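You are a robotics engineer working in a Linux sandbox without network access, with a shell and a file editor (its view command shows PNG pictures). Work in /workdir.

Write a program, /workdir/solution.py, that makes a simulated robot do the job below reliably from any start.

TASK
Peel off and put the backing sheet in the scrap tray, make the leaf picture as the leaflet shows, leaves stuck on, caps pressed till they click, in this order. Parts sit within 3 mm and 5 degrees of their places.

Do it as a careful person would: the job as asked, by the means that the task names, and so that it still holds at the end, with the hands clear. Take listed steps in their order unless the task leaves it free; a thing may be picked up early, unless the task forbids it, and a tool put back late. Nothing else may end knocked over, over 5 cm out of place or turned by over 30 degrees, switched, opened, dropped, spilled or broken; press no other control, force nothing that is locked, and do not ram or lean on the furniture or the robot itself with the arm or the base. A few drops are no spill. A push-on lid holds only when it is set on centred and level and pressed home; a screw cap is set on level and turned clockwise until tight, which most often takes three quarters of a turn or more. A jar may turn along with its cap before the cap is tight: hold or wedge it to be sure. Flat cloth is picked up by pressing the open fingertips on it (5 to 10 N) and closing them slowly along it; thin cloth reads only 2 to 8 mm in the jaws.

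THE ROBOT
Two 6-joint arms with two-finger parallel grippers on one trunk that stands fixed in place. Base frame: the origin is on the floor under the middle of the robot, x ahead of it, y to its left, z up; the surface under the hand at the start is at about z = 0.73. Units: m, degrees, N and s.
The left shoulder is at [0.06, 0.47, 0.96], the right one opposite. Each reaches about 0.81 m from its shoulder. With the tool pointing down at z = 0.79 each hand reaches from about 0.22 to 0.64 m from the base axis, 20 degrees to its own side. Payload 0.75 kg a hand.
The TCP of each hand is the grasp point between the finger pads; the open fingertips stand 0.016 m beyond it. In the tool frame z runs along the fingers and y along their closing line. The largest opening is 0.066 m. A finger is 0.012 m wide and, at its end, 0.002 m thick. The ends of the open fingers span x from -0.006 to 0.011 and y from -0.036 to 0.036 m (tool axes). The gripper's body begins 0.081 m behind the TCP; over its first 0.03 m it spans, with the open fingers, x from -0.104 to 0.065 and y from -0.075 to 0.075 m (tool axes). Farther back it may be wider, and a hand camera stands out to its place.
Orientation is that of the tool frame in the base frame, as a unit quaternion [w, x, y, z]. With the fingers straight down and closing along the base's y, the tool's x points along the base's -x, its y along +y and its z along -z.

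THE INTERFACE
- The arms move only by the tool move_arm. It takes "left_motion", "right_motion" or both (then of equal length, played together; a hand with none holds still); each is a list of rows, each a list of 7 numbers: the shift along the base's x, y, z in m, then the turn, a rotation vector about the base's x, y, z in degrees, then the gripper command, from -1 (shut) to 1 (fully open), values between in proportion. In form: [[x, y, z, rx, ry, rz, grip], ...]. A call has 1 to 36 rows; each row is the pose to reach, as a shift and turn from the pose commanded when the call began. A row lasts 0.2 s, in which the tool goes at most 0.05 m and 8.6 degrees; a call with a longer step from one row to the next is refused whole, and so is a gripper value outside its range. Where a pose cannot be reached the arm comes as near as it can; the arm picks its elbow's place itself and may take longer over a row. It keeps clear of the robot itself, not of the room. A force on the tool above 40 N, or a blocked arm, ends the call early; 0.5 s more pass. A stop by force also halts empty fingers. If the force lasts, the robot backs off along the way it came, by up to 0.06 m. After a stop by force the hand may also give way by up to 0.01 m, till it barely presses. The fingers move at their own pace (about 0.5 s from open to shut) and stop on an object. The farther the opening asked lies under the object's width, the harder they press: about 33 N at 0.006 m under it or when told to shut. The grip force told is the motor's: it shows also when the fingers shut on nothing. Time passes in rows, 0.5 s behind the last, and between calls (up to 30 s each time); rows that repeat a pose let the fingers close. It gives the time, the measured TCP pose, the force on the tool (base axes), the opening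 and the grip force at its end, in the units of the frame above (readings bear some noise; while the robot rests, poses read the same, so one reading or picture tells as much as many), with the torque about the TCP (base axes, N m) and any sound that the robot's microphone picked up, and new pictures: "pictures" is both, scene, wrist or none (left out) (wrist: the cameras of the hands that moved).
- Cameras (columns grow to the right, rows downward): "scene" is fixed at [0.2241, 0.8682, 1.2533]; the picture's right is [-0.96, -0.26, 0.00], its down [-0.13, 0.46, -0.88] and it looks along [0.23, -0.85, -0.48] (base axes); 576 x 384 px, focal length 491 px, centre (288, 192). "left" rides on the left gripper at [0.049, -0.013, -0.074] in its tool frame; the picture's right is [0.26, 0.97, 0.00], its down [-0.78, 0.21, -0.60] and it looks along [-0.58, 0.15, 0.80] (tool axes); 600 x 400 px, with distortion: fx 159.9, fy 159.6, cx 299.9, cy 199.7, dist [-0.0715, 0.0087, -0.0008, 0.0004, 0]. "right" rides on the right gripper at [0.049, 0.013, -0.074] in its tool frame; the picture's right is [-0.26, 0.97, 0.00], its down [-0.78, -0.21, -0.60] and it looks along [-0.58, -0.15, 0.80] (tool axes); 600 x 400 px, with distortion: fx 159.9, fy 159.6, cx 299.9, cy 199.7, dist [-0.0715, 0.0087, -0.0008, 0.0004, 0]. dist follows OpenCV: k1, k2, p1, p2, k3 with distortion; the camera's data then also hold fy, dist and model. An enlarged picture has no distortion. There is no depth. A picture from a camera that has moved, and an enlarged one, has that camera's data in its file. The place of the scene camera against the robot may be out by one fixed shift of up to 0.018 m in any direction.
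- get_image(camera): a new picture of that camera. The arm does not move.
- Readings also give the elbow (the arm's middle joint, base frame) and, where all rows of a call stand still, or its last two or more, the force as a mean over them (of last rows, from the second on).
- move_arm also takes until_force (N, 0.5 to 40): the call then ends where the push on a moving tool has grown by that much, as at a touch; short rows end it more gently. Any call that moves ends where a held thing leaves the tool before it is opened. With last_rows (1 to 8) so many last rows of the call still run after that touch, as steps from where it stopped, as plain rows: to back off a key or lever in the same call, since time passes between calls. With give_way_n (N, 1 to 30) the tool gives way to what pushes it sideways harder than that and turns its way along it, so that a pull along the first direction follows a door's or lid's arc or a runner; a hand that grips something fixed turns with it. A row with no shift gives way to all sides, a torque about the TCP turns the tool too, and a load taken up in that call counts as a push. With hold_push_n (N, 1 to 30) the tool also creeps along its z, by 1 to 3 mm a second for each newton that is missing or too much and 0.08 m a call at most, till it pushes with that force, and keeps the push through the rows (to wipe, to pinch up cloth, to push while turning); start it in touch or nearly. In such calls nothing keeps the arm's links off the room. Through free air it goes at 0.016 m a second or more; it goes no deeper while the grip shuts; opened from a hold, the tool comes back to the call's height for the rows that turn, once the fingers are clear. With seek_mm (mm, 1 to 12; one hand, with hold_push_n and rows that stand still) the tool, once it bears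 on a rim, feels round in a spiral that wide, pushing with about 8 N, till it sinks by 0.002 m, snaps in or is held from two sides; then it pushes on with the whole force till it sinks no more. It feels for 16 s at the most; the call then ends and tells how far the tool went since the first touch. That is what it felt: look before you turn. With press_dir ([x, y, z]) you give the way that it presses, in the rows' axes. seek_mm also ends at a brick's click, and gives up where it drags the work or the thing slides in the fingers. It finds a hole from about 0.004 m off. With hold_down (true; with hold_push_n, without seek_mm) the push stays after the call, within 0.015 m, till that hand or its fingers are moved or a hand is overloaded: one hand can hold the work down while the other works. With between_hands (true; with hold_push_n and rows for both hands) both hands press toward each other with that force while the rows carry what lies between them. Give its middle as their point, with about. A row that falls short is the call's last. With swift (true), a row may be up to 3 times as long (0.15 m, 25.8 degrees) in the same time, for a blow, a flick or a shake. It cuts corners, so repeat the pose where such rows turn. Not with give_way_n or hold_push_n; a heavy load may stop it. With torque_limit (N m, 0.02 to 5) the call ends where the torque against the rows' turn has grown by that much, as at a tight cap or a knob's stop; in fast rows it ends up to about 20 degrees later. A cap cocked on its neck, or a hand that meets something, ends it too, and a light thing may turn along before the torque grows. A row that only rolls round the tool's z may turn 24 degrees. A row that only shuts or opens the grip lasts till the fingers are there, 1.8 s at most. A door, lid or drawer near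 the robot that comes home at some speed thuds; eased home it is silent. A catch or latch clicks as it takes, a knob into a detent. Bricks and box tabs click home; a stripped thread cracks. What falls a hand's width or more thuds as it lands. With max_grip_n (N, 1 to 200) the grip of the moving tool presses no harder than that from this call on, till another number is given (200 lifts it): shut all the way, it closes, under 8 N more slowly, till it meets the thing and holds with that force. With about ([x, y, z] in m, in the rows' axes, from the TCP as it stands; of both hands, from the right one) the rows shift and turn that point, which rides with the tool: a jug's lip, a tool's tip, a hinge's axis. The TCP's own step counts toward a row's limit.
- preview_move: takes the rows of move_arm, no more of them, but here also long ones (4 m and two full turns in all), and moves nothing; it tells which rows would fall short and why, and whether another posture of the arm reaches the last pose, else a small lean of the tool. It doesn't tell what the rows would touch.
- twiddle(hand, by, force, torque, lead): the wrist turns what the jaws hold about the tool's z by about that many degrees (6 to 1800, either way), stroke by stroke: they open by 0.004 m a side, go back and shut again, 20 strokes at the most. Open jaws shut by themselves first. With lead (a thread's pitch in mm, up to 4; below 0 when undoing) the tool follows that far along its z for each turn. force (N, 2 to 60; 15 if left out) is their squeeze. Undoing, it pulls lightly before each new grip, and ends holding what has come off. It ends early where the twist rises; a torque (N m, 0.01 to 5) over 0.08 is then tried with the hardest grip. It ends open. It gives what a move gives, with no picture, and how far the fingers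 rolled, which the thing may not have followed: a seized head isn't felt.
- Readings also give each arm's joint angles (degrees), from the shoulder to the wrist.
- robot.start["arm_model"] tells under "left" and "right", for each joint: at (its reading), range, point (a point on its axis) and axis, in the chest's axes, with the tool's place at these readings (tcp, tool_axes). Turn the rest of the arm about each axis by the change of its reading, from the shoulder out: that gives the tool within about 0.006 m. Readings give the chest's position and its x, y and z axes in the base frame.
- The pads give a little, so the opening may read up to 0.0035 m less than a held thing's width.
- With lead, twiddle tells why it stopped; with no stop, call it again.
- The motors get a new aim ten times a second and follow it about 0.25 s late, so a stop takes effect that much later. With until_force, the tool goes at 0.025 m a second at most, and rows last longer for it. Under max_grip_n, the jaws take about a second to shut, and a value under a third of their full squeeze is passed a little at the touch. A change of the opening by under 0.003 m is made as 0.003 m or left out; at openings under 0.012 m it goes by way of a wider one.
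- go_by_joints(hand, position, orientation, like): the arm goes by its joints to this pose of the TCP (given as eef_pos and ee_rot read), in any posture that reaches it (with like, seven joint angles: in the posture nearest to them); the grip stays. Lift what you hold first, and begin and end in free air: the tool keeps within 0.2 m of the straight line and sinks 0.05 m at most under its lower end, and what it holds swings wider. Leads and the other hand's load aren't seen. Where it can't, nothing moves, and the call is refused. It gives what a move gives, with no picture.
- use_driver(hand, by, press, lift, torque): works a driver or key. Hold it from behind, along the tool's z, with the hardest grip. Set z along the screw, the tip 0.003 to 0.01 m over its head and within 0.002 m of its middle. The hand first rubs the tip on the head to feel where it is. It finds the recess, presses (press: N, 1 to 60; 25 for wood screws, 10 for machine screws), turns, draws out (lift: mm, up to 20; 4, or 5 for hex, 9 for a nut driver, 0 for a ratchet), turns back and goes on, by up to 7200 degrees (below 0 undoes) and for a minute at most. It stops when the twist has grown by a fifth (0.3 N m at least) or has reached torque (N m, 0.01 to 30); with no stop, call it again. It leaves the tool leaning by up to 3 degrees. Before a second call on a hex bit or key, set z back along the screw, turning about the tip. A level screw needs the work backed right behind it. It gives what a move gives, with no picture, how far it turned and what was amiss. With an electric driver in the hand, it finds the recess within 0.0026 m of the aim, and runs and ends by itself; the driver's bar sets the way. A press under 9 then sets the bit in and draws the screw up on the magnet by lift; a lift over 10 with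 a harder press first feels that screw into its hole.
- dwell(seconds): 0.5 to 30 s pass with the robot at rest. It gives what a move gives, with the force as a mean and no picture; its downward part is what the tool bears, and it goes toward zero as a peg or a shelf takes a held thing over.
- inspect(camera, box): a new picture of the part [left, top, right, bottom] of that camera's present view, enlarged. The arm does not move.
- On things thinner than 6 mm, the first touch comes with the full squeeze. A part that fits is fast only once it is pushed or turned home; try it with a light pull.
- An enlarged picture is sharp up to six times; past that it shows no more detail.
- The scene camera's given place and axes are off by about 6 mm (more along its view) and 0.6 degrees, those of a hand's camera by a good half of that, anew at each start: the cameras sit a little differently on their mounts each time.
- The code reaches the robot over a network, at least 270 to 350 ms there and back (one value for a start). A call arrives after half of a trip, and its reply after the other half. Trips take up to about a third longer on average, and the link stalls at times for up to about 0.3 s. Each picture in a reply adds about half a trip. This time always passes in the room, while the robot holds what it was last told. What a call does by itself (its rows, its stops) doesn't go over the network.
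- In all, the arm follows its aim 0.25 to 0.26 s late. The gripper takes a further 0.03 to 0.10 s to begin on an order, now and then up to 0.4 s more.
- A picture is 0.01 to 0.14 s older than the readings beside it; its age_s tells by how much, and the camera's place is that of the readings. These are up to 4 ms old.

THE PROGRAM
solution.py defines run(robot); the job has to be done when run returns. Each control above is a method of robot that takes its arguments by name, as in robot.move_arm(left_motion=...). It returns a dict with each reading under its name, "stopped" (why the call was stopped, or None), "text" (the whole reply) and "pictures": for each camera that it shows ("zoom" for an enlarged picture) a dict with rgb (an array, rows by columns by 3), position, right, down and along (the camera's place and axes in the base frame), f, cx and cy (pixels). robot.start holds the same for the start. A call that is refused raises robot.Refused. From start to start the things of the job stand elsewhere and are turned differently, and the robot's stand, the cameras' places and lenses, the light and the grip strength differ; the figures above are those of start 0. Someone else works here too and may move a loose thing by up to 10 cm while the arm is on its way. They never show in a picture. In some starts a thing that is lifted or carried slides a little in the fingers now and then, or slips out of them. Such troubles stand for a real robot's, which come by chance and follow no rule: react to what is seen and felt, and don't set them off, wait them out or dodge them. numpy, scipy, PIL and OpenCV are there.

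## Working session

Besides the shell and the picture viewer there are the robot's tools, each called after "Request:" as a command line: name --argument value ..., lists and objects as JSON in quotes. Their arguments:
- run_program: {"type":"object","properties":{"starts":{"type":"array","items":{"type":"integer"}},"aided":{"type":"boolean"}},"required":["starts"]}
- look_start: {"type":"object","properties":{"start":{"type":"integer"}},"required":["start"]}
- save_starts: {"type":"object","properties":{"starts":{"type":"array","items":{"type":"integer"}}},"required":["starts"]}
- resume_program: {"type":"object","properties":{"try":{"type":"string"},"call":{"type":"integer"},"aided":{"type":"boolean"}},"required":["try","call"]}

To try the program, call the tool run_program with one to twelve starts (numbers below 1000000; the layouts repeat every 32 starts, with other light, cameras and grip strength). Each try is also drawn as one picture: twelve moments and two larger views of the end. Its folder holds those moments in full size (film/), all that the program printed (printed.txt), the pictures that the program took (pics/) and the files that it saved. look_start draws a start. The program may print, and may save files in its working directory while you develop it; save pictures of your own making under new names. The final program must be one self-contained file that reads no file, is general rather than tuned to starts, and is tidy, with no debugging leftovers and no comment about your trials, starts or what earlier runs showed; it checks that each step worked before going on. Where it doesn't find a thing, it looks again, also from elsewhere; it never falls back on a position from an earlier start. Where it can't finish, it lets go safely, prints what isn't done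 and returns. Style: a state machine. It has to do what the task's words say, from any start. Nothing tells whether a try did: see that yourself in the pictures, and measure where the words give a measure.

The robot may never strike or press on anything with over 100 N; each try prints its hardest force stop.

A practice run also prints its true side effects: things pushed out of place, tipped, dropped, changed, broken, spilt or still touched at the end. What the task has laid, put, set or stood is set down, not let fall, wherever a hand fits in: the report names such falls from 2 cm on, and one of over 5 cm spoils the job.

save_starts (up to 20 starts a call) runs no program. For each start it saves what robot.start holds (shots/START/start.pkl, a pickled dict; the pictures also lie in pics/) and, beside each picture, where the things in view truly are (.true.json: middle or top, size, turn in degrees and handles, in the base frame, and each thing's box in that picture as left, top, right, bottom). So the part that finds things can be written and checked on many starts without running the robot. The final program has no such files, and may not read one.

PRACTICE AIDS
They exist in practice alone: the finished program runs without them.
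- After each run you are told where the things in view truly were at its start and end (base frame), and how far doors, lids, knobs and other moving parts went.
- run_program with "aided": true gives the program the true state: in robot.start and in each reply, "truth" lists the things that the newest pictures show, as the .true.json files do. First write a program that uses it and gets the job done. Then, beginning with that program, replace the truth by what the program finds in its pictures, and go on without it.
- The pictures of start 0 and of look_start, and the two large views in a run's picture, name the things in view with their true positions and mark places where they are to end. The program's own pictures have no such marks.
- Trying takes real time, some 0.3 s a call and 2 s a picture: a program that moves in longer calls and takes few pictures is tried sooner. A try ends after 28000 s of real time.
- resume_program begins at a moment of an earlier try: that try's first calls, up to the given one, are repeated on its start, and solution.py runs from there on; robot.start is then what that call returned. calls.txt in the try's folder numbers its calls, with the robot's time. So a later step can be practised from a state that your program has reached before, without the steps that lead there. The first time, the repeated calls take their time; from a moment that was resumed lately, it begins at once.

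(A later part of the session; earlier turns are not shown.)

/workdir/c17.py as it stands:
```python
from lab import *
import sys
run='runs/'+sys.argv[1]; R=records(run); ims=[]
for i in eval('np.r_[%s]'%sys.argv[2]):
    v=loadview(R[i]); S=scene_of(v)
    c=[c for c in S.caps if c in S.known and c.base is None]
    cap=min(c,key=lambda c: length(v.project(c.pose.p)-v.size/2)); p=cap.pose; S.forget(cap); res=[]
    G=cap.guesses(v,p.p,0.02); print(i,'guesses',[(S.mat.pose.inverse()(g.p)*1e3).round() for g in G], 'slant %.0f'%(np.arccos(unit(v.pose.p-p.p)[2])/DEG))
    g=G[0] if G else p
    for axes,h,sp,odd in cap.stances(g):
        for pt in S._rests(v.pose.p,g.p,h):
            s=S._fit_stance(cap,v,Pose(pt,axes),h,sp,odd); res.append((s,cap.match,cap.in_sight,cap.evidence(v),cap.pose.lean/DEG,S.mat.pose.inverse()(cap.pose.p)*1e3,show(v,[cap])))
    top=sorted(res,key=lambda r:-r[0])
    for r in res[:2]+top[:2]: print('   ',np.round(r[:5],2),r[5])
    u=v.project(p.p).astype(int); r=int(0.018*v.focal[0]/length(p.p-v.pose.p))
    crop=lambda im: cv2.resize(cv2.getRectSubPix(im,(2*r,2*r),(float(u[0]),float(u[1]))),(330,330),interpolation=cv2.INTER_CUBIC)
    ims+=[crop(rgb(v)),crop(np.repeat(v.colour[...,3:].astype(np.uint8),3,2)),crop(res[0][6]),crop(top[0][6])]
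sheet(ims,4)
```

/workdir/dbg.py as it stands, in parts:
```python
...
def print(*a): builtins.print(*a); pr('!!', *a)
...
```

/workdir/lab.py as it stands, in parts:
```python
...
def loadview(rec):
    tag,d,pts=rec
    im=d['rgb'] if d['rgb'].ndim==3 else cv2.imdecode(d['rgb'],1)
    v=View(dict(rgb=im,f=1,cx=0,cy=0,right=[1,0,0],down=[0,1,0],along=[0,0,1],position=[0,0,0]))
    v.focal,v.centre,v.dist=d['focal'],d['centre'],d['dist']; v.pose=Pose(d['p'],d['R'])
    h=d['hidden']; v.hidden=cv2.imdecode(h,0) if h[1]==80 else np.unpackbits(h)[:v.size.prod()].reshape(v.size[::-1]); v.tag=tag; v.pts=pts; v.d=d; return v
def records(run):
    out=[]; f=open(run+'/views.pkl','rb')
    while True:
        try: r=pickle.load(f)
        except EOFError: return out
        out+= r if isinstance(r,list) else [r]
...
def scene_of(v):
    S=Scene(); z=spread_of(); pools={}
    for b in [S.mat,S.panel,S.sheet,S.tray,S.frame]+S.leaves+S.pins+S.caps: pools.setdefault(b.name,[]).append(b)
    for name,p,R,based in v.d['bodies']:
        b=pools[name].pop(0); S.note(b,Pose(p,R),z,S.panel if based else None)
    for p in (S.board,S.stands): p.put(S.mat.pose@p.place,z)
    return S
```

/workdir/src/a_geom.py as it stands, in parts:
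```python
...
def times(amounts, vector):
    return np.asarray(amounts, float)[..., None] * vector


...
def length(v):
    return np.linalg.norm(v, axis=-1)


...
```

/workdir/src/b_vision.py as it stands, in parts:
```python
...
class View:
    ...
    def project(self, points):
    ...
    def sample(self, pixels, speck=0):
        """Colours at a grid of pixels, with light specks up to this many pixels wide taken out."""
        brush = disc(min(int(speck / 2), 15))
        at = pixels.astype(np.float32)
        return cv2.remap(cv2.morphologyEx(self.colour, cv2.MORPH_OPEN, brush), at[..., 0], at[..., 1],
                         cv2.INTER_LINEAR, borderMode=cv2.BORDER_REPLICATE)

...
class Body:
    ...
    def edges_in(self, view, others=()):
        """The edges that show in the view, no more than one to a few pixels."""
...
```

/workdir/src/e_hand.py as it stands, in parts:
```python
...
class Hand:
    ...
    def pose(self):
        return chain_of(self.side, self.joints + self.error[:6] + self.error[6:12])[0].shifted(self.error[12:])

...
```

Request:
run_program --starts '[97,128,129,130,131,132,134,136,138,140,143,157]'

```text
start 97: the program ran to its end; ended at 1006 s after 694 calls; force stops 0; side effects: none; picture: runs/046_start97/film.png
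truly, at the start (base frame, m): backing sheet middle [0.51, 0.022, 0.761], turned -90.0 degrees; scrap tray top [0.51, -0.223, 0.743], turned -90.0 degrees; inked leaf middle [0.34, 0.067, 0.75], turned -102.0 degrees; inked leaf middle [0.34, 0.157, 0.75], turned -75.0 degrees; inked leaf middle [0.34, -0.113, 0.75], turned -82.0 degrees; inked leaf middle [0.34, -0.023, 0.75], turned -110.0 degrees; window frame middle [0.51, 0.272, 0.743], turned -88.0 degrees; corner cap middle [0.296, 0.395, 0.736], turned 39.0 degrees; corner cap middle [0.282, 0.346, 0.745], turned 40.0 degrees; corner cap middle [0.282, -0.037, 0.745], turned -29.0 degrees; corner cap middle [0.386, -0.296, 0.745], turned 148.0 degrees; picture work board middle [0.45, 0.022, 0.738], turned -90.0 degrees; scrap tray middle [0.51, -0.223, 0.749], turned -90.0 degrees; foil panel middle [0.51, 0.022, 0.751], turned -90.0 degrees; leaf pane middle [0.446, 0.508, 0.739], turned 0.0 degrees
truly, at the end (base frame, m): backing sheet middle [0.508, -0.226, 0.758], turned -90.0 degrees; inked leaf middle [0.552, 0.062, 0.749], turned -65.0 degrees; inked leaf middle [0.551, -0.019, 0.749], turned -115.0 degrees; inked leaf middle [0.47, 0.062, 0.749], turned -50.0 degrees; inked leaf middle [0.469, -0.019, 0.749], turned -125.0 degrees; window frame middle [0.51, 0.022, 0.75], turned -90.0 degrees; corner cap middle [0.593, 0.104, 0.76], turned -79.0 degrees; corner cap middle [0.427, 0.104, 0.76], turned 18.0 degrees; corner cap middle [0.428, -0.062, 0.76], turned -27.0 degrees; corner cap middle [0.594, -0.062, 0.76], turned -119.0 degrees; leaf pane middle [0.446, 0.508, 0.739], turned 0.0 degrees; leaf pane middle [0.552, 0.496, 0.739], turned 144.0 degrees; scrap tray middle [0.51, -0.223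, 0.749], turned -90.0 degrees; leaf pane middle [0.671, 0.512, 0.74], turned 86.0 degrees
The leaf picture is finished.

start 128: the program ran to its end; ended at 1125 s after 830 calls; force stops 0; side effects: none; picture: runs/046_start128/film.png
truly, at the start (base frame, m): backing sheet middle [0.56, 0.072, 0.761], turned -90.0 degrees; scrap tray top [0.56, -0.173, 0.743], turned -90.0 degrees; inked leaf middle [0.39, 0.117, 0.75], turned -102.0 degrees; inked leaf middle [0.39, 0.207, 0.75], turned -75.0 degrees; inked leaf middle [0.39, -0.063, 0.75], turned -82.0 degrees; inked leaf middle [0.39, 0.027, 0.75], turned -110.0 degrees; window frame middle [0.56, 0.322, 0.743], turned -88.0 degrees; corner cap middle [0.423, 0.286, 0.745], turned -113.0 degrees; corner cap middle [0.312, 0.375, 0.736], turned 9.0 degrees; corner cap middle [0.39, -0.188, 0.745], turned -23.0 degrees; corner cap middle [0.334, -0.277, 0.745], turned 160.0 degrees; scrap tray middle [0.56, -0.173, 0.749], turned -90.0 degrees; picture work board middle [0.5, 0.072, 0.738], turned -90.0 degrees; foil panel middle [0.56, 0.072, 0.751], turned -90.0 degrees
truly, at the end (base frame, m): backing sheet middle [0.557, -0.174, 0.758], turned -90.0 degrees; scrap tray top [0.56, -0.173, 0.743], turned -90.0 degrees; inked leaf middle [0.6, 0.112, 0.749], turned -65.0 degrees; inked leaf middle [0.6, 0.031, 0.749], turned -115.0 degrees; inked leaf middle [0.518, 0.112, 0.749], turned -50.0 degrees; inked leaf middle [0.518, 0.03, 0.749], turned -125.0 degrees; window frame middle [0.56, 0.072, 0.75], turned -90.0 degrees; corner cap middle [0.642, 0.154, 0.76], turned -66.0 degrees; corner cap middle [0.476, 0.154, 0.76], turned -16.0 degrees; corner cap middle [0.476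, -0.012, 0.76], turned 41.0 degrees; corner cap middle [0.642, -0.012, 0.76], turned -165.0 degrees; scrap tray middle [0.56, -0.173, 0.749], turned -90.0 degrees
Setback: the left hand doesn't get where it should
The leaf picture is finished.

start 129: the program ran to its end; ended at 1064 s after 732 calls; force stops 0; side effects: none; picture: runs/046_start129/film.png
truly, at the start (base frame, m): backing sheet middle [0.51, 0.022, 0.761], turned -90.0 degrees; scrap tray top [0.51, -0.223, 0.743], turned -90.0 degrees; inked leaf middle [0.34, 0.067, 0.75], turned -102.0 degrees; inked leaf middle [0.34, 0.157, 0.75], turned -75.0 degrees; inked leaf middle [0.34, -0.113, 0.75], turned -82.0 degrees; inked leaf middle [0.34, -0.023, 0.75], turned -110.0 degrees; window frame middle [0.51, 0.272, 0.743], turned -88.0 degrees; corner cap middle [0.296, 0.395, 0.736], turned 39.0 degrees; corner cap middle [0.282, 0.346, 0.745], turned 40.0 degrees; corner cap middle [0.282, -0.037, 0.745], turned -29.0 degrees; corner cap middle [0.386, -0.296, 0.745], turned 148.0 degrees; picture work board middle [0.45, 0.022, 0.738], turned -90.0 degrees; foil panel middle [0.51, 0.022, 0.751], turned -90.0 degrees; scrap tray middle [0.51, -0.223, 0.749], turned -90.0 degrees; leaf pane middle [0.446, 0.508, 0.739], turned 0.0 degrees; leaf pane middle [0.552, 0.496, 0.739], turned 144.0 degrees
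truly, at the end (base frame, m): backing sheet middle [0.509, -0.224, 0.758], turned -90.0 degrees; scrap tray top [0.51, -0.223, 0.743], turned -90.0 degrees; inked leaf middle [0.551, 0.064, 0.749], turned -65.0 degrees; inked leaf middle [0.551, -0.018, 0.749], turned -115.0 degrees; inked leaf middle [0.47, 0.064, 0.749], turned -50.0 degrees; inked leaf middle [0.469, -0.018, 0.749], turned -125.0 degrees; window frame middle [0.511, 0.022, 0.75], turned -90.0 degrees; corner cap middle [0.593, 0.106, 0.76], turned -85.0 degrees; corner cap middle [0.427, 0.105, 0.76], turned 22.0 degrees; corner cap middle [0.428, -0.061, 0.76], turned -27.0 degrees; corner cap middle [0.594, -0.06, 0.76], turned -120.0 degrees; leaf pane middle [0.446, 0.508, 0.739], turned 0.0 degrees; leaf pane middle [0.444, 0.592, 0.739], turned -94.0 degrees; leaf pane middle [0.552, 0.496, 0.739], turned 144.0 degrees; scrap tray middle [0.51, -0.223, 0.749], turned -90.0 degrees
Setback: the purple leaf lies off its place
Setback: the frame isn't where it was
The leaf picture is finished.

start 130: the program ran to its end; ended at 1146 s after 807 calls; force stops 0; side effects: none; picture: runs/046_start130/film.png
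truly, at the start (base frame, m): backing sheet middle [0.56, 0.072, 0.761], turned -90.0 degrees; scrap tray top [0.56, -0.173, 0.743], turned -90.0 degrees; inked leaf middle [0.39, 0.117, 0.75], turned -102.0 degrees; inked leaf middle [0.39, 0.207, 0.75], turned -75.0 degrees; inked leaf middle [0.39, -0.063, 0.75], turned -82.0 degrees; inked leaf middle [0.39, 0.027, 0.75], turned -110.0 degrees; window frame middle [0.56, 0.322, 0.743], turned -88.0 degrees; corner cap middle [0.363, 0.292, 0.745], turned -104.0 degrees; corner cap middle [0.373, 0.41, 0.745], turned 92.0 degrees; corner cap middle [0.377, -0.257, 0.745], turned 76.0 degrees; corner cap middle [0.473, -0.299, 0.736], turned -132.0 degrees; picture work board middle [0.5, 0.072, 0.738], turned -90.0 degrees; scrap tray middle [0.56, -0.173, 0.749], turned -90.0 degrees; foil panel middle [0.56, 0.072, 0.751], turned -90.0 degrees
truly, at the end (base frame, m): backing sheet middle [0.56, -0.176, 0.758], turned -90.0 degrees; scrap tray top [0.56, -0.173, 0.743], turned -90.0 degrees; inked leaf middle [0.601, 0.113, 0.749], turned -65.0 degrees; inked leaf middle [0.599, 0.031, 0.749], turned -115.0 degrees; inked leaf middle [0.519, 0.113, 0.749], turned -50.0 degrees; inked leaf middle [0.518, 0.032, 0.749], turned -125.0 degrees; window frame middle [0.56, 0.073, 0.75], turned -90.0 degrees; corner cap middle [0.642, 0.155, 0.76], turned -175.0 degrees; corner cap middle [0.643, -0.011, 0.76], turned 167.0 degrees; corner cap middle [0.477, -0.011, 0.76], turned -170.0 degrees; leaf pane middle [0.496, 0.558, 0.739], turned 0.0 degrees; leaf pane middle [0.602, 0.546, 0.739], turned 144.0 degrees
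Setback: the left arm was stopped: stopped in row 4 (left hand): the held thing left the tool; the commanded pose is now the measured one
The leaf picture is finished.

start 131: the program ran to its end; ended at 939 s after 651 calls; force stops 0; side effects: none; picture: runs/046_start131/film.png
truly, at the start (base frame, m): backing sheet middle [0.56, 0.122, 0.761], turned -90.0 degrees; scrap tray top [0.56, -0.123, 0.743], turned -90.0 degrees; inked leaf middle [0.39, 0.167, 0.75], turned -102.0 degrees; inked leaf middle [0.39, 0.257, 0.75], turned -75.0 degrees; inked leaf middle [0.39, -0.013, 0.75], turned -82.0 degrees; inked leaf middle [0.39, 0.077, 0.75], turned -110.0 degrees; window frame middle [0.56, 0.372, 0.743], turned -88.0 degrees; corner cap middle [0.369, 0.362, 0.745], turned -157.0 degrees; corner cap middle [0.316, 0.242, 0.736], turned 105.0 degrees; corner cap middle [0.36, -0.163, 0.745], turned 176.0 degrees; corner cap middle [0.391, -0.088, 0.745], turned 12.0 degrees; scrap tray middle [0.56, -0.123, 0.749], turned -90.0 degrees; picture work board middle [0.5, 0.122, 0.738], turned -90.0 degrees; foil panel middle [0.56, 0.122, 0.751], turned -90.0 degrees; leaf pane middle [0.496, 0.608, 0.739], turned 0.0 degrees
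truly, at the end (base frame, m): backing sheet middle [0.559, -0.123, 0.758], turned -90.0 degrees; scrap tray top [0.56, -0.123, 0.743], turned -90.0 degrees; inked leaf middle [0.601, 0.162, 0.749], turned -65.0 degrees; inked leaf middle [0.6, 0.081, 0.749], turned -115.0 degrees; inked leaf middle [0.518, 0.163, 0.749], turned -51.0 degrees; inked leaf middle [0.519, 0.081, 0.749], turned -125.0 degrees; window frame middle [0.56, 0.121, 0.75], turned -90.0 degrees; corner cap middle [0.477, 0.205, 0.76], turned -170.0 degrees; corner cap middle [0.643, 0.205, 0.76], turned 83.0 degrees; corner cap middle [0.477, 0.039, 0.76], turned -100.0 degrees; corner cap middle [0.643, 0.039, 0.76], turned -2.0 degrees; leaf pane middle [0.601, 0.597, 0.739], turned 144.0 degrees
The leaf picture is finished.

start 132: the program ran to its end; ended at 1289 s after 840 calls; force stops 0; side effects: none; picture: runs/046_start132/film.png
truly, at the start (base frame, m): backing sheet middle [0.51, 0.072, 0.761], turned -90.0 degrees; scrap tray top [0.51, -0.173, 0.743], turned -90.0 degrees; inked leaf middle [0.34, 0.117, 0.75], turned -102.0 degrees; inked leaf middle [0.34, 0.207, 0.75], turned -75.0 degrees; inked leaf middle [0.34, -0.063, 0.75], turned -82.0 degrees; inked leaf middle [0.34, 0.027, 0.75], turned -110.0 degrees; window frame middle [0.51, 0.322, 0.743], turned -88.0 degrees; corner cap middle [0.368, 0.451, 0.736], turned 170.0 degrees; corner cap middle [0.261, 0.036, 0.736], turned -138.0 degrees; corner cap middle [0.29, -0.169, 0.745], turned -153.0 degrees; corner cap middle [0.263, -0.034, 0.737], turned 96.0 degrees; picture work board middle [0.45, 0.072, 0.738], turned -90.0 degrees; foil panel middle [0.51, 0.072, 0.751], turned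 -90.0 degrees; scrap tray middle [0.51, -0.173, 0.749], turned -90.0 degrees
truly, at the end (base frame, m): backing sheet middle [0.508, -0.174, 0.758], turned -90.0 degrees; scrap tray top [0.51, -0.173, 0.743], turned -90.0 degrees; inked leaf middle [0.549, 0.113, 0.749], turned -64.0 degrees; inked leaf middle [0.55, 0.032, 0.749], turned -115.0 degrees; inked leaf middle [0.467, 0.113, 0.749], turned -51.0 degrees; inked leaf middle [0.469, 0.031, 0.749], turned -124.0 degrees; window frame middle [0.51, 0.071, 0.75], turned -90.0 degrees; corner cap middle [0.368, 0.451, 0.736], turned 170.0 degrees; corner cap middle [0.426, 0.155, 0.76], turned -141.0 degrees; corner cap middle [0.592, 0.155, 0.76], turned -99.0 degrees; corner cap middle [0.427, -0.011, 0.76], turned -34.0 degrees; leaf pane middle [0.446, 0.558, 0.739], turned 0.0 degrees; leaf pane middle [0.443, 0.642, 0.739], turned -94.0 degrees; leaf pane middle [0.551, 0.547, 0.739], turned 144.0 degrees; scrap tray middle [0.51, -0.173, 0.749], turned -90.0 degrees; leaf pane middle [0.545, 0.624, 0.739], turned 38.0 degrees
Setback: the left arm was stopped: stopped in row 3 (left hand): the held thing left the tool; the commanded pose is now the measured one
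Setback: the cap isn't where it was
Setback: the cap isn't where it was
Setback: the cap isn't where it was
Setback: the cap isn't where it was
Setback: the cap isn't where it was
Setback: the cap isn't where it was
Setback: the cap isn't where it was
Setback: the cap isn't where it was
Setback: the cap isn't where it was
Setback: the cap isn't where it was
Setback: the cap isn't where it was
Setback: a cap won't stand upright
Setback: a cap won't stand upright
Not done: cap.

start 134: the program ran to its end; ended at 1062 s after 774 calls; force stops 0; side effects: none; picture: runs/046_start134/film.png
truly, at the start (base frame, m): backing sheet middle [0.51, 0.022, 0.761], turned -90.0 degrees; scrap tray top [0.51, -0.223, 0.743], turned -90.0 degrees; inked leaf middle [0.34, 0.067, 0.75], turned -102.0 degrees; inked leaf middle [0.34, 0.157, 0.75], turned -75.0 degrees; inked leaf middle [0.34, -0.113, 0.75], turned -82.0 degrees; inked leaf middle [0.34, -0.023, 0.75], turned -110.0 degrees; window frame middle [0.51, 0.272, 0.743], turned -88.0 degrees; corner cap middle [0.334, 0.213, 0.745], turned -77.0 degrees; corner cap middle [0.261, 0.114, 0.737], turned 83.0 degrees; corner cap middle [0.262, -0.044, 0.736], turned 180.0 degrees; corner cap middle [0.287, -0.221, 0.745], turned 76.0 degrees; picture work board middle [0.45, 0.022, 0.738], turned -90.0 degrees; scrap tray middle [0.51, -0.223, 0.749], turned -90.0 degrees; foil panel middle [0.51, 0.022, 0.751], turned -90.0 degrees
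truly, at the end (base frame, m): backing sheet middle [0.509, -0.224, 0.758], turned -90.0 degrees; scrap tray top [0.51, -0.223, 0.743], turned -90.0 degrees; inked leaf middle [0.551, 0.063, 0.749], turned -65.0 degrees; inked leaf middle [0.551, -0.019, 0.749], turned -115.0 degrees; inked leaf middle [0.469, 0.064, 0.749], turned -50.0 degrees; inked leaf middle [0.468, -0.017, 0.749], turned -125.0 degrees; window frame middle [0.511, 0.022, 0.75], turned -90.0 degrees; corner cap middle [0.427, 0.106, 0.76], turned -71.0 degrees; corner cap middle [0.593, 0.106, 0.76], turned 57.0 degrees; corner cap middle [0.594, -0.06, 0.76], turned 83.0 degrees; corner cap middle [0.428, -0.06, 0.76], turned 18.0 degrees; scrap tray middle [0.51, -0.223, 0.749], turned -90.0 degrees; leaf pane middle [0.671, 0.512, 0.74], turned 86.0 degrees
Setback: the green leaf lies off its place
Setback: the orange leaf lies off its place
The leaf picture is finished.

start 136: the program ran to its end; ended at 1180 s after 848 calls; force stops 0; side effects: none; picture: runs/046_start136/film.png
truly, at the start (base frame, m): backing sheet middle [0.56, -0.028, 0.761], turned -90.0 degrees; scrap tray top [0.56, -0.273, 0.743], turned -90.0 degrees; inked leaf middle [0.39, 0.017, 0.75], turned -102.0 degrees; inked leaf middle [0.39, 0.107, 0.75], turned -75.0 degrees; inked leaf middle [0.39, -0.163, 0.75], turned -82.0 degrees; inked leaf middle [0.39, -0.073, 0.75], turned -110.0 degrees; window frame middle [0.56, 0.222, 0.743], turned -88.0 degrees; corner cap middle [0.381, 0.303, 0.745], turned -126.0 degrees; corner cap middle [0.437, 0.324, 0.745], turned -47.0 degrees; corner cap middle [0.406, -0.378, 0.745], turned 117.0 degrees; corner cap middle [0.33,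 0.006, 0.745], turned -22.0 degrees; picture work board middle [0.5, -0.028, 0.738], turned -90.0 degrees; foil panel middle [0.56, -0.028, 0.751], turned -90.0 degrees; scrap tray middle [0.56, -0.273, 0.749], turned -90.0 degrees
truly, at the end (base frame, m): backing sheet middle [0.558, -0.275, 0.758], turned -90.0 degrees; scrap tray top [0.56, -0.273, 0.743], turned -90.0 degrees; inked leaf middle [0.6, 0.012, 0.749], turned -65.0 degrees; inked leaf middle [0.6, -0.069, 0.749], turned -115.0 degrees; inked leaf middle [0.519, 0.013, 0.749], turned -51.0 degrees; inked leaf middle [0.52, -0.069, 0.749], turned -125.0 degrees; window frame middle [0.56, -0.029, 0.75], turned -90.0 degrees; corner cap middle [0.478, 0.055, 0.76], turned -130.0 degrees; corner cap middle [0.644, 0.054, 0.76], turned -142.0 degrees; corner cap middle [0.643, -0.112, 0.76], turned 62.0 degrees; corner cap middle [0.477, -0.111, 0.76], turned -36.0 degrees; leaf pane middle [0.496, 0.458, 0.739], turned 0.0 degrees; scrap tray middle [0.56, -0.273, 0.749], turned -90.0 degrees
Setback: the red leaf doesn't show at its place
Setback: the right arm was stopped: stopped in row 5 (right hand): the held thing left the tool; the commanded pose is now the measured one
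Setback: the orange leaf has shifted in the fingers
The leaf picture is finished.

start 138: the program ran to its end; ended at 1299 s after 921 calls; force stops 0; side effects: none; picture: runs/046_start138/film.png
truly, at the start (base frame, m): backing sheet middle [0.61, 0.072, 0.761], turned -90.0 degrees; scrap tray top [0.61, -0.173, 0.743], turned -90.0 degrees; inked leaf middle [0.44, 0.117, 0.75], turned -102.0 degrees; inked leaf middle [0.44, 0.207, 0.75], turned -75.0 degrees; inked leaf middle [0.44, -0.063, 0.75], turned -82.0 degrees; inked leaf middle [0.44, 0.027, 0.75], turned -110.0 degrees; window frame middle [0.62, 0.332, 0.743], turned -177.0 degrees; corner cap middle [0.452, 0.389, 0.745], turned 22.0 degrees; corner cap middle [0.36, 0.102, 0.736], turned -4.0 degrees; corner cap middle [0.391, -0.247, 0.745], turned -68.0 degrees; corner cap middle [0.45, -0.157, 0.745], turned -111.0 degrees; scrap tray middle [0.61, -0.173, 0.749], turned -90.0 degrees; picture work board middle [0.55, 0.072, 0.738], turned -90.0 degrees; foil panel middle [0.61, 0.072, 0.751], turned -90.0 degrees
truly, at the end (base frame, m): backing sheet middle [0.607, -0.175, 0.758], turned -90.0 degrees; scrap tray top [0.61, -0.173, 0.743], turned -90.0 degrees; inked leaf middle [0.651, 0.113, 0.749], turned -65.0 degrees; inked leaf middle [0.65, 0.032, 0.749], turned -116.0 degrees; inked leaf middle [0.569, 0.113, 0.749], turned -50.0 degrees; inked leaf middle [0.568, 0.032, 0.749], turned -125.0 degrees; window frame middle [0.611, 0.073, 0.75], turned 180.0 degrees; corner cap middle [0.694, 0.155, 0.76], turned -90.0 degrees; corner cap middle [0.527, -0.011, 0.76], turned 30.0 degrees; corner cap middle [0.693, -0.011, 0.76], turned -92.0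 degrees; leaf pane middle [0.546, 0.558, 0.739], turned 0.0 degrees; leaf pane middle [0.544, 0.642, 0.739], turned -94.0 degrees
Setback: the right hand doesn't get where it should
Setback: the left hand doesn't get where it should
The leaf picture is finished.

start 140: the program ran to its end; ended at 903 s after 629 calls; force stops 0; side effects: none; picture: runs/046_start140/film.png
truly, at the start (base frame, m): backing sheet middle [0.46, 0.072, 0.761], turned -90.0 degrees; scrap tray top [0.46, -0.173, 0.743], turned -90.0 degrees; inked leaf middle [0.29, 0.117, 0.75], turned -102.0 degrees; inked leaf middle [0.29, 0.207, 0.75], turned -75.0 degrees; inked leaf middle [0.29, -0.063, 0.75], turned -82.0 degrees; inked leaf middle [0.29, 0.027, 0.75], turned -110.0 degrees; window frame middle [0.46, 0.322, 0.743], turned -88.0 degrees; corner cap middle [0.21, 0.247, 0.736], turned 37.0 degrees; corner cap middle [0.294, 0.398, 0.745], turned -142.0 degrees; corner cap middle [0.216, -0.24, 0.739], turned -33.0 degrees; corner cap middle [0.27, -0.2, 0.745], turned 33.0 degrees; scrap tray middle [0.46, -0.173, 0.749], turned -90.0 degrees; picture work board middle [0.4, 0.072, 0.738], turned -90.0 degrees; foil panel middle [0.46, 0.072, 0.751], turned -90.0 degrees; leaf picture leaflet middle [0.723, -0.012, 0.863], turned -88.0 degrees
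truly, at the end (base frame, m): backing sheet middle [0.459, -0.174, 0.758], turned -90.0 degrees; scrap tray top [0.46, -0.173, 0.743], turned -90.0 degrees; inked leaf middle [0.503, 0.112, 0.749], turned -66.0 degrees; inked leaf middle [0.502, 0.03, 0.749], turned -115.0 degrees; inked leaf middle [0.419, 0.113, 0.749], turned -50.0 degrees; inked leaf middle [0.42, 0.031, 0.749], turned -125.0 degrees; window frame middle [0.46, 0.072, 0.75], turned -90.0 degrees; corner cap middle [0.544, 0.154, 0.76], turned 85.0 degrees; corner cap middle [0.378, 0.155, 0.76], turned -170.0 degrees; corner cap middle [0.377, -0.011, 0.76], turned -57.0 degrees; corner cap middle [0.543, -0.012, 0.76], turned 113.0 degrees; leaf pane middle [0.396, 0.558, 0.739], turned 0.0 degrees; leaf pane middle [0.501, 0.547, 0.739], turned 144.0 degrees; leaf pane middle [0.495, 0.624, 0.739], turned 38.0 degrees; scrap tray middle [0.46, -0.173, 0.749], turned -90.0 degrees; leaf pane middle [0.621, 0.562, 0.74], turned 86.0 degrees
Setback: the cap isn't where it was
The leaf picture is finished.

start 143: the program ran to its end; ended at 1165 s after 830 calls; force stops 0; side effects: none; picture: runs/046_start143/film.png
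truly, at the start (base frame, m): backing sheet middle [0.61, 0.122, 0.761], turned -90.0 degrees; scrap tray top [0.61, -0.123, 0.743], turned -90.0 degrees; inked leaf middle [0.44, 0.167, 0.75], turned -102.0 degrees; inked leaf middle [0.44, 0.257, 0.75], turned -75.0 degrees; inked leaf middle [0.44, -0.013, 0.75], turned -82.0 degrees; inked leaf middle [0.44, 0.077, 0.75], turned -110.0 degrees; window frame middle [0.61, 0.372, 0.743], turned -88.0 degrees; corner cap middle [0.363, 0.181, 0.736], turned -44.0 degrees; corner cap middle [0.366, 0.144, 0.736], turned -150.0 degrees; corner cap middle [0.377, -0.023, 0.745], turned 126.0 degrees; corner cap middle [0.456, -0.182, 0.745], turned 11.0 degrees; picture work board middle [0.55, 0.122, 0.738], turned -90.0 degrees; foil panel middle [0.61, 0.122, 0.751], turned -90.0 degrees; scrap tray middle [0.61, -0.123, 0.749], turned -90.0 degrees
truly, at the end (base frame, m): backing sheet middle [0.607, -0.126, 0.758], turned -90.0 degrees; scrap tray top [0.61, -0.123, 0.743], turned -90.0 degrees; inked leaf middle [0.649, 0.164, 0.749], turned -65.0 degrees; inked leaf middle [0.65, 0.082, 0.749], turned -115.0 degrees; inked leaf middle [0.568, 0.165, 0.749], turned -50.0 degrees; inked leaf middle [0.567, 0.083, 0.749], turned -125.0 degrees; window frame middle [0.61, 0.124, 0.75], turned -90.0 degrees; corner cap middle [0.526, 0.04, 0.76], turned -78.0 degrees; corner cap middle [0.526, 0.206, 0.76], turned -175.0 degrees; corner cap middle [0.692, 0.04, 0.76], turned 130.0 degrees; corner cap middle [0.692, 0.206, 0.76], turned 39.0 degrees; leaf pane middle [0.546, 0.608, 0.739], turned 0.0 degrees; leaf pane middle [0.544, 0.692, 0.739], turned -94.0 degrees
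Setback: the left arm was stopped: stopped in row 1 (left hand): the held thing left the tool; the commanded pose is now the measured one
Setback: the left hand doesn't get where it should
The leaf picture is finished.

start 157: the program ran to its end; ended at 1057 s after 764 calls; force stops 0; side effects: none; picture: runs/046_start157/film.png
truly, at the start (base frame, m): backing sheet middle [0.46, -0.028, 0.761], turned -90.0 degrees; scrap tray top [0.46, -0.273, 0.743], turned -90.0 degrees; inked leaf middle [0.29, 0.017, 0.75], turned -102.0 degrees; inked leaf middle [0.29, 0.107, 0.75], turned -75.0 degrees; inked leaf middle [0.29, -0.163, 0.75], turned -82.0 degrees; inked leaf middle [0.29, -0.073, 0.75], turned -110.0 degrees; window frame middle [0.46, 0.222, 0.743], turned -88.0 degrees; corner cap middle [0.216, 0.108, 0.739], turned 63.0 degrees; corner cap middle [0.258, 0.312, 0.745], turned -150.0 degrees; corner cap middle [0.217, -0.178, 0.736], turned -45.0 degrees; corner cap middle [0.317, -0.305, 0.745], turned 83.0 degrees; picture work board middle [0.4, -0.028, 0.738], turned -90.0 degrees; foil panel middle [0.46, -0.028, 0.751], turned -90.0 degrees; scrap tray middle [0.46, -0.273, 0.749], turned -90.0 degrees; leaf pane middle [0.396, 0.458, 0.739], turned 0.0 degrees
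truly, at the end (base frame, m): backing sheet middle [0.459, -0.276, 0.758], turned -90.0 degrees; scrap tray top [0.46, -0.273, 0.743], turned -90.0 degrees; inked leaf middle [0.5, 0.013, 0.749], turned -65.0 degrees; inked leaf middle [0.5, -0.069, 0.749], turned -115.0 degrees; inked leaf middle [0.419, 0.014, 0.749], turned -50.0 degrees; inked leaf middle [0.418, -0.069, 0.749], turned -125.0 degrees; window frame middle [0.46, -0.028, 0.75], turned -90.0 degrees; corner cap middle [0.543, 0.055, 0.76], turned 30.0 degrees; corner cap middle [0.377, 0.056, 0.76], turned -150.0 degrees; corner cap middle [0.542, -0.111, 0.76], turned -43.0 degrees; corner cap middle [0.376, -0.11, 0.76], turned 104.0 degrees; leaf pane middle [0.396, 0.458, 0.739], turned 0.0 degrees; leaf pane middle [0.394, 0.542, 0.739], turned -94.0 degrees; leaf pane middle [0.502, 0.446, 0.739], turned 144.0 degrees; leaf pane middle [0.495, 0.524, 0.739], turned 38.0 degrees; scrap tray middle [0.46, -0.273, 0.749], turned -90.0 degrees
The leaf picture is finished.
```

```bash
cd /workdir; grep -v -E "nudge" runs/046_start132/out.txt | cut -c1-170 | sed -n '/^SURVEY/,/^PEEL/p' | grep -E "find cap" | head; grep -v -E "nudge" runs/046_start132/out.txt | cut -c1-170 | grep -B16 -A44 -m1 "cap isn't where"
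```

```text
    find cap 0.82/50 [-248.  -37.   -4.] y3 l0 3.9s
    find cap 0.68/51 [-246. -107.   -3.] y-169 l90 4.0s
      nofind cap  0.3s
    find cap 0.91/53 [-219. -241.    5.] y3 l0 7.4s
      nofind cap  4.5s
      nofind cap  0.2s
    find cap 0.87/53 [-141.  378.   -4.] y-177 l180 4.9s
      nofind cap  0.0s
      nofind cap  1.2s
      nofind cap  0.0s
    find cap 0.68/50 [-140. -229.    6.] y120 l90 2.6s
PRESS_CAP c404 t579.8 
  REACH_FOR c404 t579.8 cap right cost 0.09 tilt 42>-30 head -63>-60 to [-138. -231.    7.] y123 l18
      look 126 r [-0.1  1.8 -0.2  0.3  0.4  0.5] cap0.78/31 scr0.46/108 bac0.90/70 cap0.75/82 
    find cap 0.81/53 [-140. -229.    6.] y121 l90 1.6s
      look 128 r [-0.   0.4 -0.2  0.   0.2  0.2] cap0.81/37 scr0.32/102 bac0.97/38 cap0.62/84 
      look 130 r [-0.3  0.3 -0.4  0.   0.1 -0. ] cap0.71/36 scr0.20/90 bac0.96/26 cap0.56/81 
    picked gap 0.0138 [-0.5  0.   0.9 -0.1 -0.5  0.1]
      look 132 r [-1.8 -1.6 -1.1 -0.2  0.6  0.3] mat0.90/36 scr0.76/52 bac0.95/54 cap0.94/19 H[-0.1 -0.2 -0.2  0.   0.7  0. ]
      look 134 r [-0.1 -0.1  0.1 -0.1 -0.  -0. ] mat0.95/31 cap0.64/27 scr0.77/49 bac0.99/51 cap0.83/19 H[-0.1 -0.  -0.2  0.   0.6  0. ]
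      look 136 r [-0.  -0.1  0.4 -0.1  0.1 -0. ] mat0.97/39 scr0.64/80 bac0.84/62 
    find cap 0.72/48 [-138. -233.    5.] y3 l0 4.0s
PRESS_CAP c441 t631.8 
  REACH_FOR c441 t631.8 cap left cost 0.09 tilt -30>42 head -80>80 to [-18. 330.   8.] y-10 l108
      look 138 l [ 0.4 -0.3 -0.2 -0.1 -0.1 -0.1] cap0.23/68 
      nofind cap  0.7s
!! Setback: the cap isn't where it was
  BACK_OFF c448 t651.8 
PRESS_CAP c449 t655.0 
  REACH_FOR c449 t655.0 cap left cost 0.11 tilt -12>-12 head -10>-13 to [-113.  107.   20.] y-10 l0
      look 140 l [-1.   0.3  0.6  0.1  0.1 -0.2] cap0.67/56 scr0.14/73 bac0.27/42 gre0.34/28 pur0.49/41 fra0.64/36 
    find cap 0.84/37 [-249.  -36.   -4.] y3 l0 1.0s
      look 142 l [ 0.  -0.6  0.1 -0.2  0.  -0.2] scr0.08/78 bac0.14/47 pur0.40/38 fra0.49/29 cap0.74/78 
      look 144 l [-0.7  0.5  0.1  0.1  0.2  0.1] scr0.08/79 bac0.03/60 gre0.10/27 pur0.39/42 fra0.31/30 cap0.75/80 
    picked gap 0.014 [-0.8  0.  -0.4 -0.1 -0.4  0.3]
      look 146 l [ 1.5  1.4 -0.6  0.2 -0.1 -0. ] mat0.96/42 pin0.59/17 scr0.33/61 pur0.69/50 fra0.80/39 cap0.72/10 H[ 0.   0.2 -0.3  0.   1.2  0. ]
      look 148 l [ 0.4 -0.4  0.8 -0.  -0.1  0. ] mat0.93/39 scr0.49/65 pur0.66/41 cap0.88/13 H[ 0.2  0.  -0.3  0.   1.4  0. ]
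      look 150 l [ 0.  -0.3  0.1  0.  -0.1 -0. ] mat0.92/40 scr0.56/62 pur0.58/42 cap0.90/13 H[ 0.1  0.  -0.3  0.   1.4  0. ]
   REPLY 492 711.0 ['heard: snap']
    sink 11 [ 0.1 -0.  11.4  0.4  0.   0.1] [-0.5 -0.2  0.6  0.7 -0.2 -0.3]
      look 152 l [-0.3  0.2 -0.3  0.1  0.2  0. ] mat0.98/33 scr0.74/49 cap0.63/45 
PRESS_CAP c497 t716.4 
  REACH_FOR c497 t716.4 cap right cost 0.13 tilt 18>18 head 60>57 to [-112.  -60.   20.] y60 l0
      look 154 r [-2.3 -0.1  0.6  0.  -0.1  0.2] cap0.69/42 scr0.69/100 bac0.63/38 cap0.74/80 
    find cap 0.80/54 [-139. -233.    5.] y3 l0 2.2s
      look 156 r [-0.  -0.3  0.1 -0.1 -0.1  0.1] cap0.86/47 scr0.77/96 bac0.67/35 cap0.70/86 
      look 158 r [-0.1 -0.4 -0.2 -0.  -0.  -0.1] cap0.86/52 scr0.78/77 bac0.63/29 cap0.69/86 
    picked gap 0.014 [0.3 0.  0.3 0.  0.2 0.1]
      look 160 r [ 0.7  0.9  1.7 -0.1  0.1 -0.3] mat0.84/56 pin0.57/21 scr0.31/51 bac0.92/43 fra0.70/27 cap0.90/13 H[-0.5  0.2 -0.1 -0.   2.6  0. ]
      look 162 r [ 0.3  0.5  0.4  0.1 -0.  -0.1] mat0.98/49 pin0.33/10 scr0.22/55 bac0.90/44 cap0.82/21 H[ 0.2  0.  -1.3 -0.  -3.   0. ]
      look 164 r [ 0.6  0.4  1.8 -0.2  0.1  0. ] mat0.97/49 pin0.25/9 scr0.34/56 bac0.89/46 cap0.88/22 H[ 0.2  0.  -1.3 -0.  -2.8  0. ]
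      look 166 r [ 1.4  1.   2.6 -0.  -0.  -0.3] mat0.96/47 pin0.43/13 scr0.39/57 bac0.90/45 cap0.87/22 H[ 0.2  0.  -1.3 -0.  -2.8  0. ]
    sink 9 [ 1.3  0.7 13.3  0.7 -0.3  0.2] [ 1.6  1.4  2.2 -0.   0.4 -0.3]
   REPLY 553 791.3 ['heard: snap']
     press 18 [ 0.9  0.   1.4  0.1 -0.2 -0.2] [5.6, 7.3, 9.4]
      look 168 r [ 1.4  0.5  0.9  0.3 -0.2 -0.4] mat0.94/59 scr0.49/59 bac0.87/51 red0.38/29 pur0.43/34 fra0.69/37 cap0.49/49 
PRESS_CAP c558 t796.5 
  REACH_FOR c558 t796.5 cap right cost 0.00 tilt 0>0 head 50>60 to [-210. -132.    5.] y63 l0
      look 170 r [-1.8  0.7 -0.2  0.7 -0.   0.5] mat0.89/26 cap0.76/77 scr0.88/38 fra0.63/27 
    find cap 0.84/52 [-221. -242.    5.] y3 l0 0.6s
      look 172 r [ 0.7  0.8  0.   0.2 -0.1 -0.4] scr0.74/28 fra0.40/26 cap0.69/85 
      look 174 r [-1.2 -0.2 -0.3 -0.1  0.3 -0. ] scr0.72/27 fra0.27/26 cap0.67/82 
    picked gap 0.0138 [-0.  -0.   0.3  0.  -0.2 -0.4]
      look 176 r [-1.4  1.1  0.1 -0.1 -0.2  0. ] scr0.74/59 bac0.92/30 cap0.90/19 H[-0.1 -0.1 -0.7 -0.   1.6  0. ]
      look 178 r [0.6 0.1 0.7 0.1 0.  0. ] scr0.74/56 bac0.94/29 cap0.88/20 H[ 0.5 -0.1 -0.8 -0.   2.6  0. ]
      SLOW settle
        start [ 0.1  0.3 -2.8  0.3  0.  -0. ] joints [59.5 42.3 86.1 -3.6 53.2 -3.2]
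      look 180 r [0.4 0.2 0.6 0.1 0.  0.1] scr0.66/60 bac0.98/26 fra0.86/27 
    find cap 0.82/53 [-209. -131.    5.] y3 l0 1.8s
  REACH_FOR c599 t846.2 cap left cost 0.08 tilt 12>12 head -70>-33 to [ 57. 109.  20.] y-30 l0
      look 182 l [-2.3 -0.6  0.8 -0.3  0.1  0.1] scr0.94/36 gre0.24/49 pur0.39/65 fra0.73/43 cap0.77/59 
```

```bash
cd /workdir; export OMP_NUM_THREADS=1; grep -v -E "nudge" runs/046_start132/out.txt | cut -c1-170 | grep -B12 -A3 "cap isn't where" | sed -n 18,60p; python c17.py 046_start132 138; python - <<'E'
from lab import *
R=records('runs/046_start132'); v=loadview(R[138]); S=scene_of(v)
c=[c for c in S.caps if c in S.known and c.base is None]
cap=min(c,key=lambda c: length(v.project(c.pose.p)-v.size/2))
e=cap.edges_in(v); i,o=v.sample(v.project(e.points + times([[-0.0015], [0.0012]], e.outward)))[..., 3]; print(i.round(),o.round())
E
```

```text
      look 190 l [ 0.6  0.2  0.   0.1 -0.1  0.1] mat0.94/38 scr0.62/65 bac0.85/28 red0.56/86 gre0.56/65 pur0.58/28 fra0.40/61 cap0.94/14 H[ 0.1  0.  -0.5 -0.  -1.   0. ]
      look 192 l [ 0.1 -0.2  0.2 -0.   0.   0. ] mat0.95/38 pin0.00/1 scr0.65/66 bac0.89/28 red0.60/89 gre0.54/71 pur0.63/28 fra0.40/61 cap0.94/14 H[ 0.1  0.  -0.6 -0.  -
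    sink 10 [ 0.3  0.2 11.4 -0.8 -0.7 -0.1] [ 1.  -0.7  1.1 -1.1 -0.4 -0.1]
   REPLY 643 911.0 ['heard: snap']
     press 18 [ 0.2  0.2 -2.1  0.2 -0.1 -0. ] [-3.2, 1.4, 20.1]
      look 194 l [ 0.2  0.4 -0.1  0.1 -0.2  0. ] mat0.97/45 scr0.57/59 bac0.93/32 red0.55/106 gre0.56/63 pur0.60/33 fra0.44/66 cap0.64/47 
PRESS_CAP c648 t916.4 
      look 196 l [ 0.   1.4 -0.5  0.3  0.1  0. ] mat0.89/28 scr0.67/27 red0.41/33 gre0.41/37 ora0.45/50 pur0.41/46 fra0.59/83 
    find cap 0.82/52 [-142.  379.   -4.] y-177 l180 1.2s
  REACH_FOR c653 t924.2 cap left cost 0.09 tilt -30>42 head -80>80 to [-18. 330.   8.] y-10 l108
      look 198 l [-0.2  0.6 -1.1  0.1  0.1 -0. ] cap0.27/71 
      nofind cap  0.4s
!! Setback: the cap isn't where it was
  BACK_OFF c658 t937.0 
PRESS_CAP c659 t939.9 
      look 200 l [ 0.3  0.5  0.3  0.2 -0.2 -0.2] gre0.41/38 ora0.41/51 pur0.44/28 fra0.63/74 
    find cap 0.82/52 [-141.  379.   -4.] y-177 l180 1.6s
  REACH_FOR c665 t948.4 cap left cost 0.09 tilt -30>42 head -80>80 to [-18. 330.   8.] y-10 l108
      look 202 l [ 0.3 -0.2 -1.3 -0.1  0.  -0. ] cap0.26/72 
      nofind cap  0.4s
!! Setback: the cap isn't where it was
  BACK_OFF c670 t961.6 
PRESS_CAP c671 t964.5 
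      look 204 l [ 1.3  0.1  0.7 -0.  -0.5 -0.2] red0.43/29 gre0.44/36 ora0.47/56 pur0.47/30 fra0.65/77 
    find cap 0.82/52 [-139.  379.   -4.] y-177 l180 1.1s
  REACH_FOR c677 t973.4 cap left cost 0.09 tilt -30>42 head -80>80 to [-18. 330.   8.] y-10 l108
      look 206 l [ 0.9  0.  -1.  -0.2  0.  -0.1] cap0.35/71 
      nofind cap  0.9s
!! Setback: the cap isn't where it was
  BACK_OFF c682 t986.3 
PRESS_CAP c683 t989.4 
      look 208 l [-0.2 -0.1  0.2  0.   0.  -0.1] red0.37/29 gre0.54/32 ora0.46/51 pur0.38/35 fra0.67/78 
    find cap 0.83/52 [-139.  379.   -4.] y-177 l180 1.1s
  REACH_FOR c689 t998.3 cap left cost 0.09 tilt -30>42 head -80>80 to [-18. 330.   8.] y-10 l108
      look 210 l [ 0.4  0.3  0.2 -0.   0.1 -0.4] cap0.32/67 
      nofind cap  0.3s
!! Setback: the cap isn't where it was
  BACK_OFF c694 t1011.2 
SURVEY c695 t1014.1 
      look 212 r [ 3.5  2.9  3.7  1.7 -0.6 -0.9] mat0.60/164 bac0.32/129 red0.50/85 gre0.43/127 ora0.52/140 pur0.39/136 fra0.57/194 
--
      look 218 l [-4.6  0.6  2.6 -0.1  0.9  0.2] mat0.87/134 bac0.52/42 red0.61/116 gre0.59/95 ora0.63/143 pur0.65/131 fra0.94/151 scr0.06/114 
      look 220 l [-1.8  0.9 -0.1  0.1  0.2 -0.2] mat0.96/38 red0.39/26 ora0.58/100 pur0.50/45 fra0.94/122 scr0.04/30 
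138 guesses [] slant 7
    [-0.48  0.22 48.   -0.7   0.  ] [-142.07  377.33   -4.  ]
    [ -0.39   0.27  48.    -0.62 180.  ] [-142.46  377.41   -4.  ]
    [ -0.39   0.27  48.    -0.62 180.  ] [-142.46  377.41   -4.  ]
    [-0.48  0.22 48.   -0.7   0.  ] [-142.07  377.33   -4.  ]
[128. 125. 124. 121. 122. 121. 119. 119. 120. 119. 120. 122. 121. 122. 125. 126. 129. 130. 132. 136. 136. 137. 139. 142. 144. 147. 148. 147. 149. 150. 150. 150. 150. 150. 150. 150. 150. 150. 149.
 147. 146. 143. 144. 140. 138. 136. 133. 130.] [114. 115. 114. 115. 114. 113. 112. 111. 111. 111. 111. 111. 110. 110. 109. 109. 108. 107. 104. 110. 109. 121. 128. 124. 120. 113. 117. 107. 111. 101. 102. 102. 106. 111. 118. 119. 121. 119. 119.
 121. 120. 120. 117. 117. 117. 114. 114. 112.]
```

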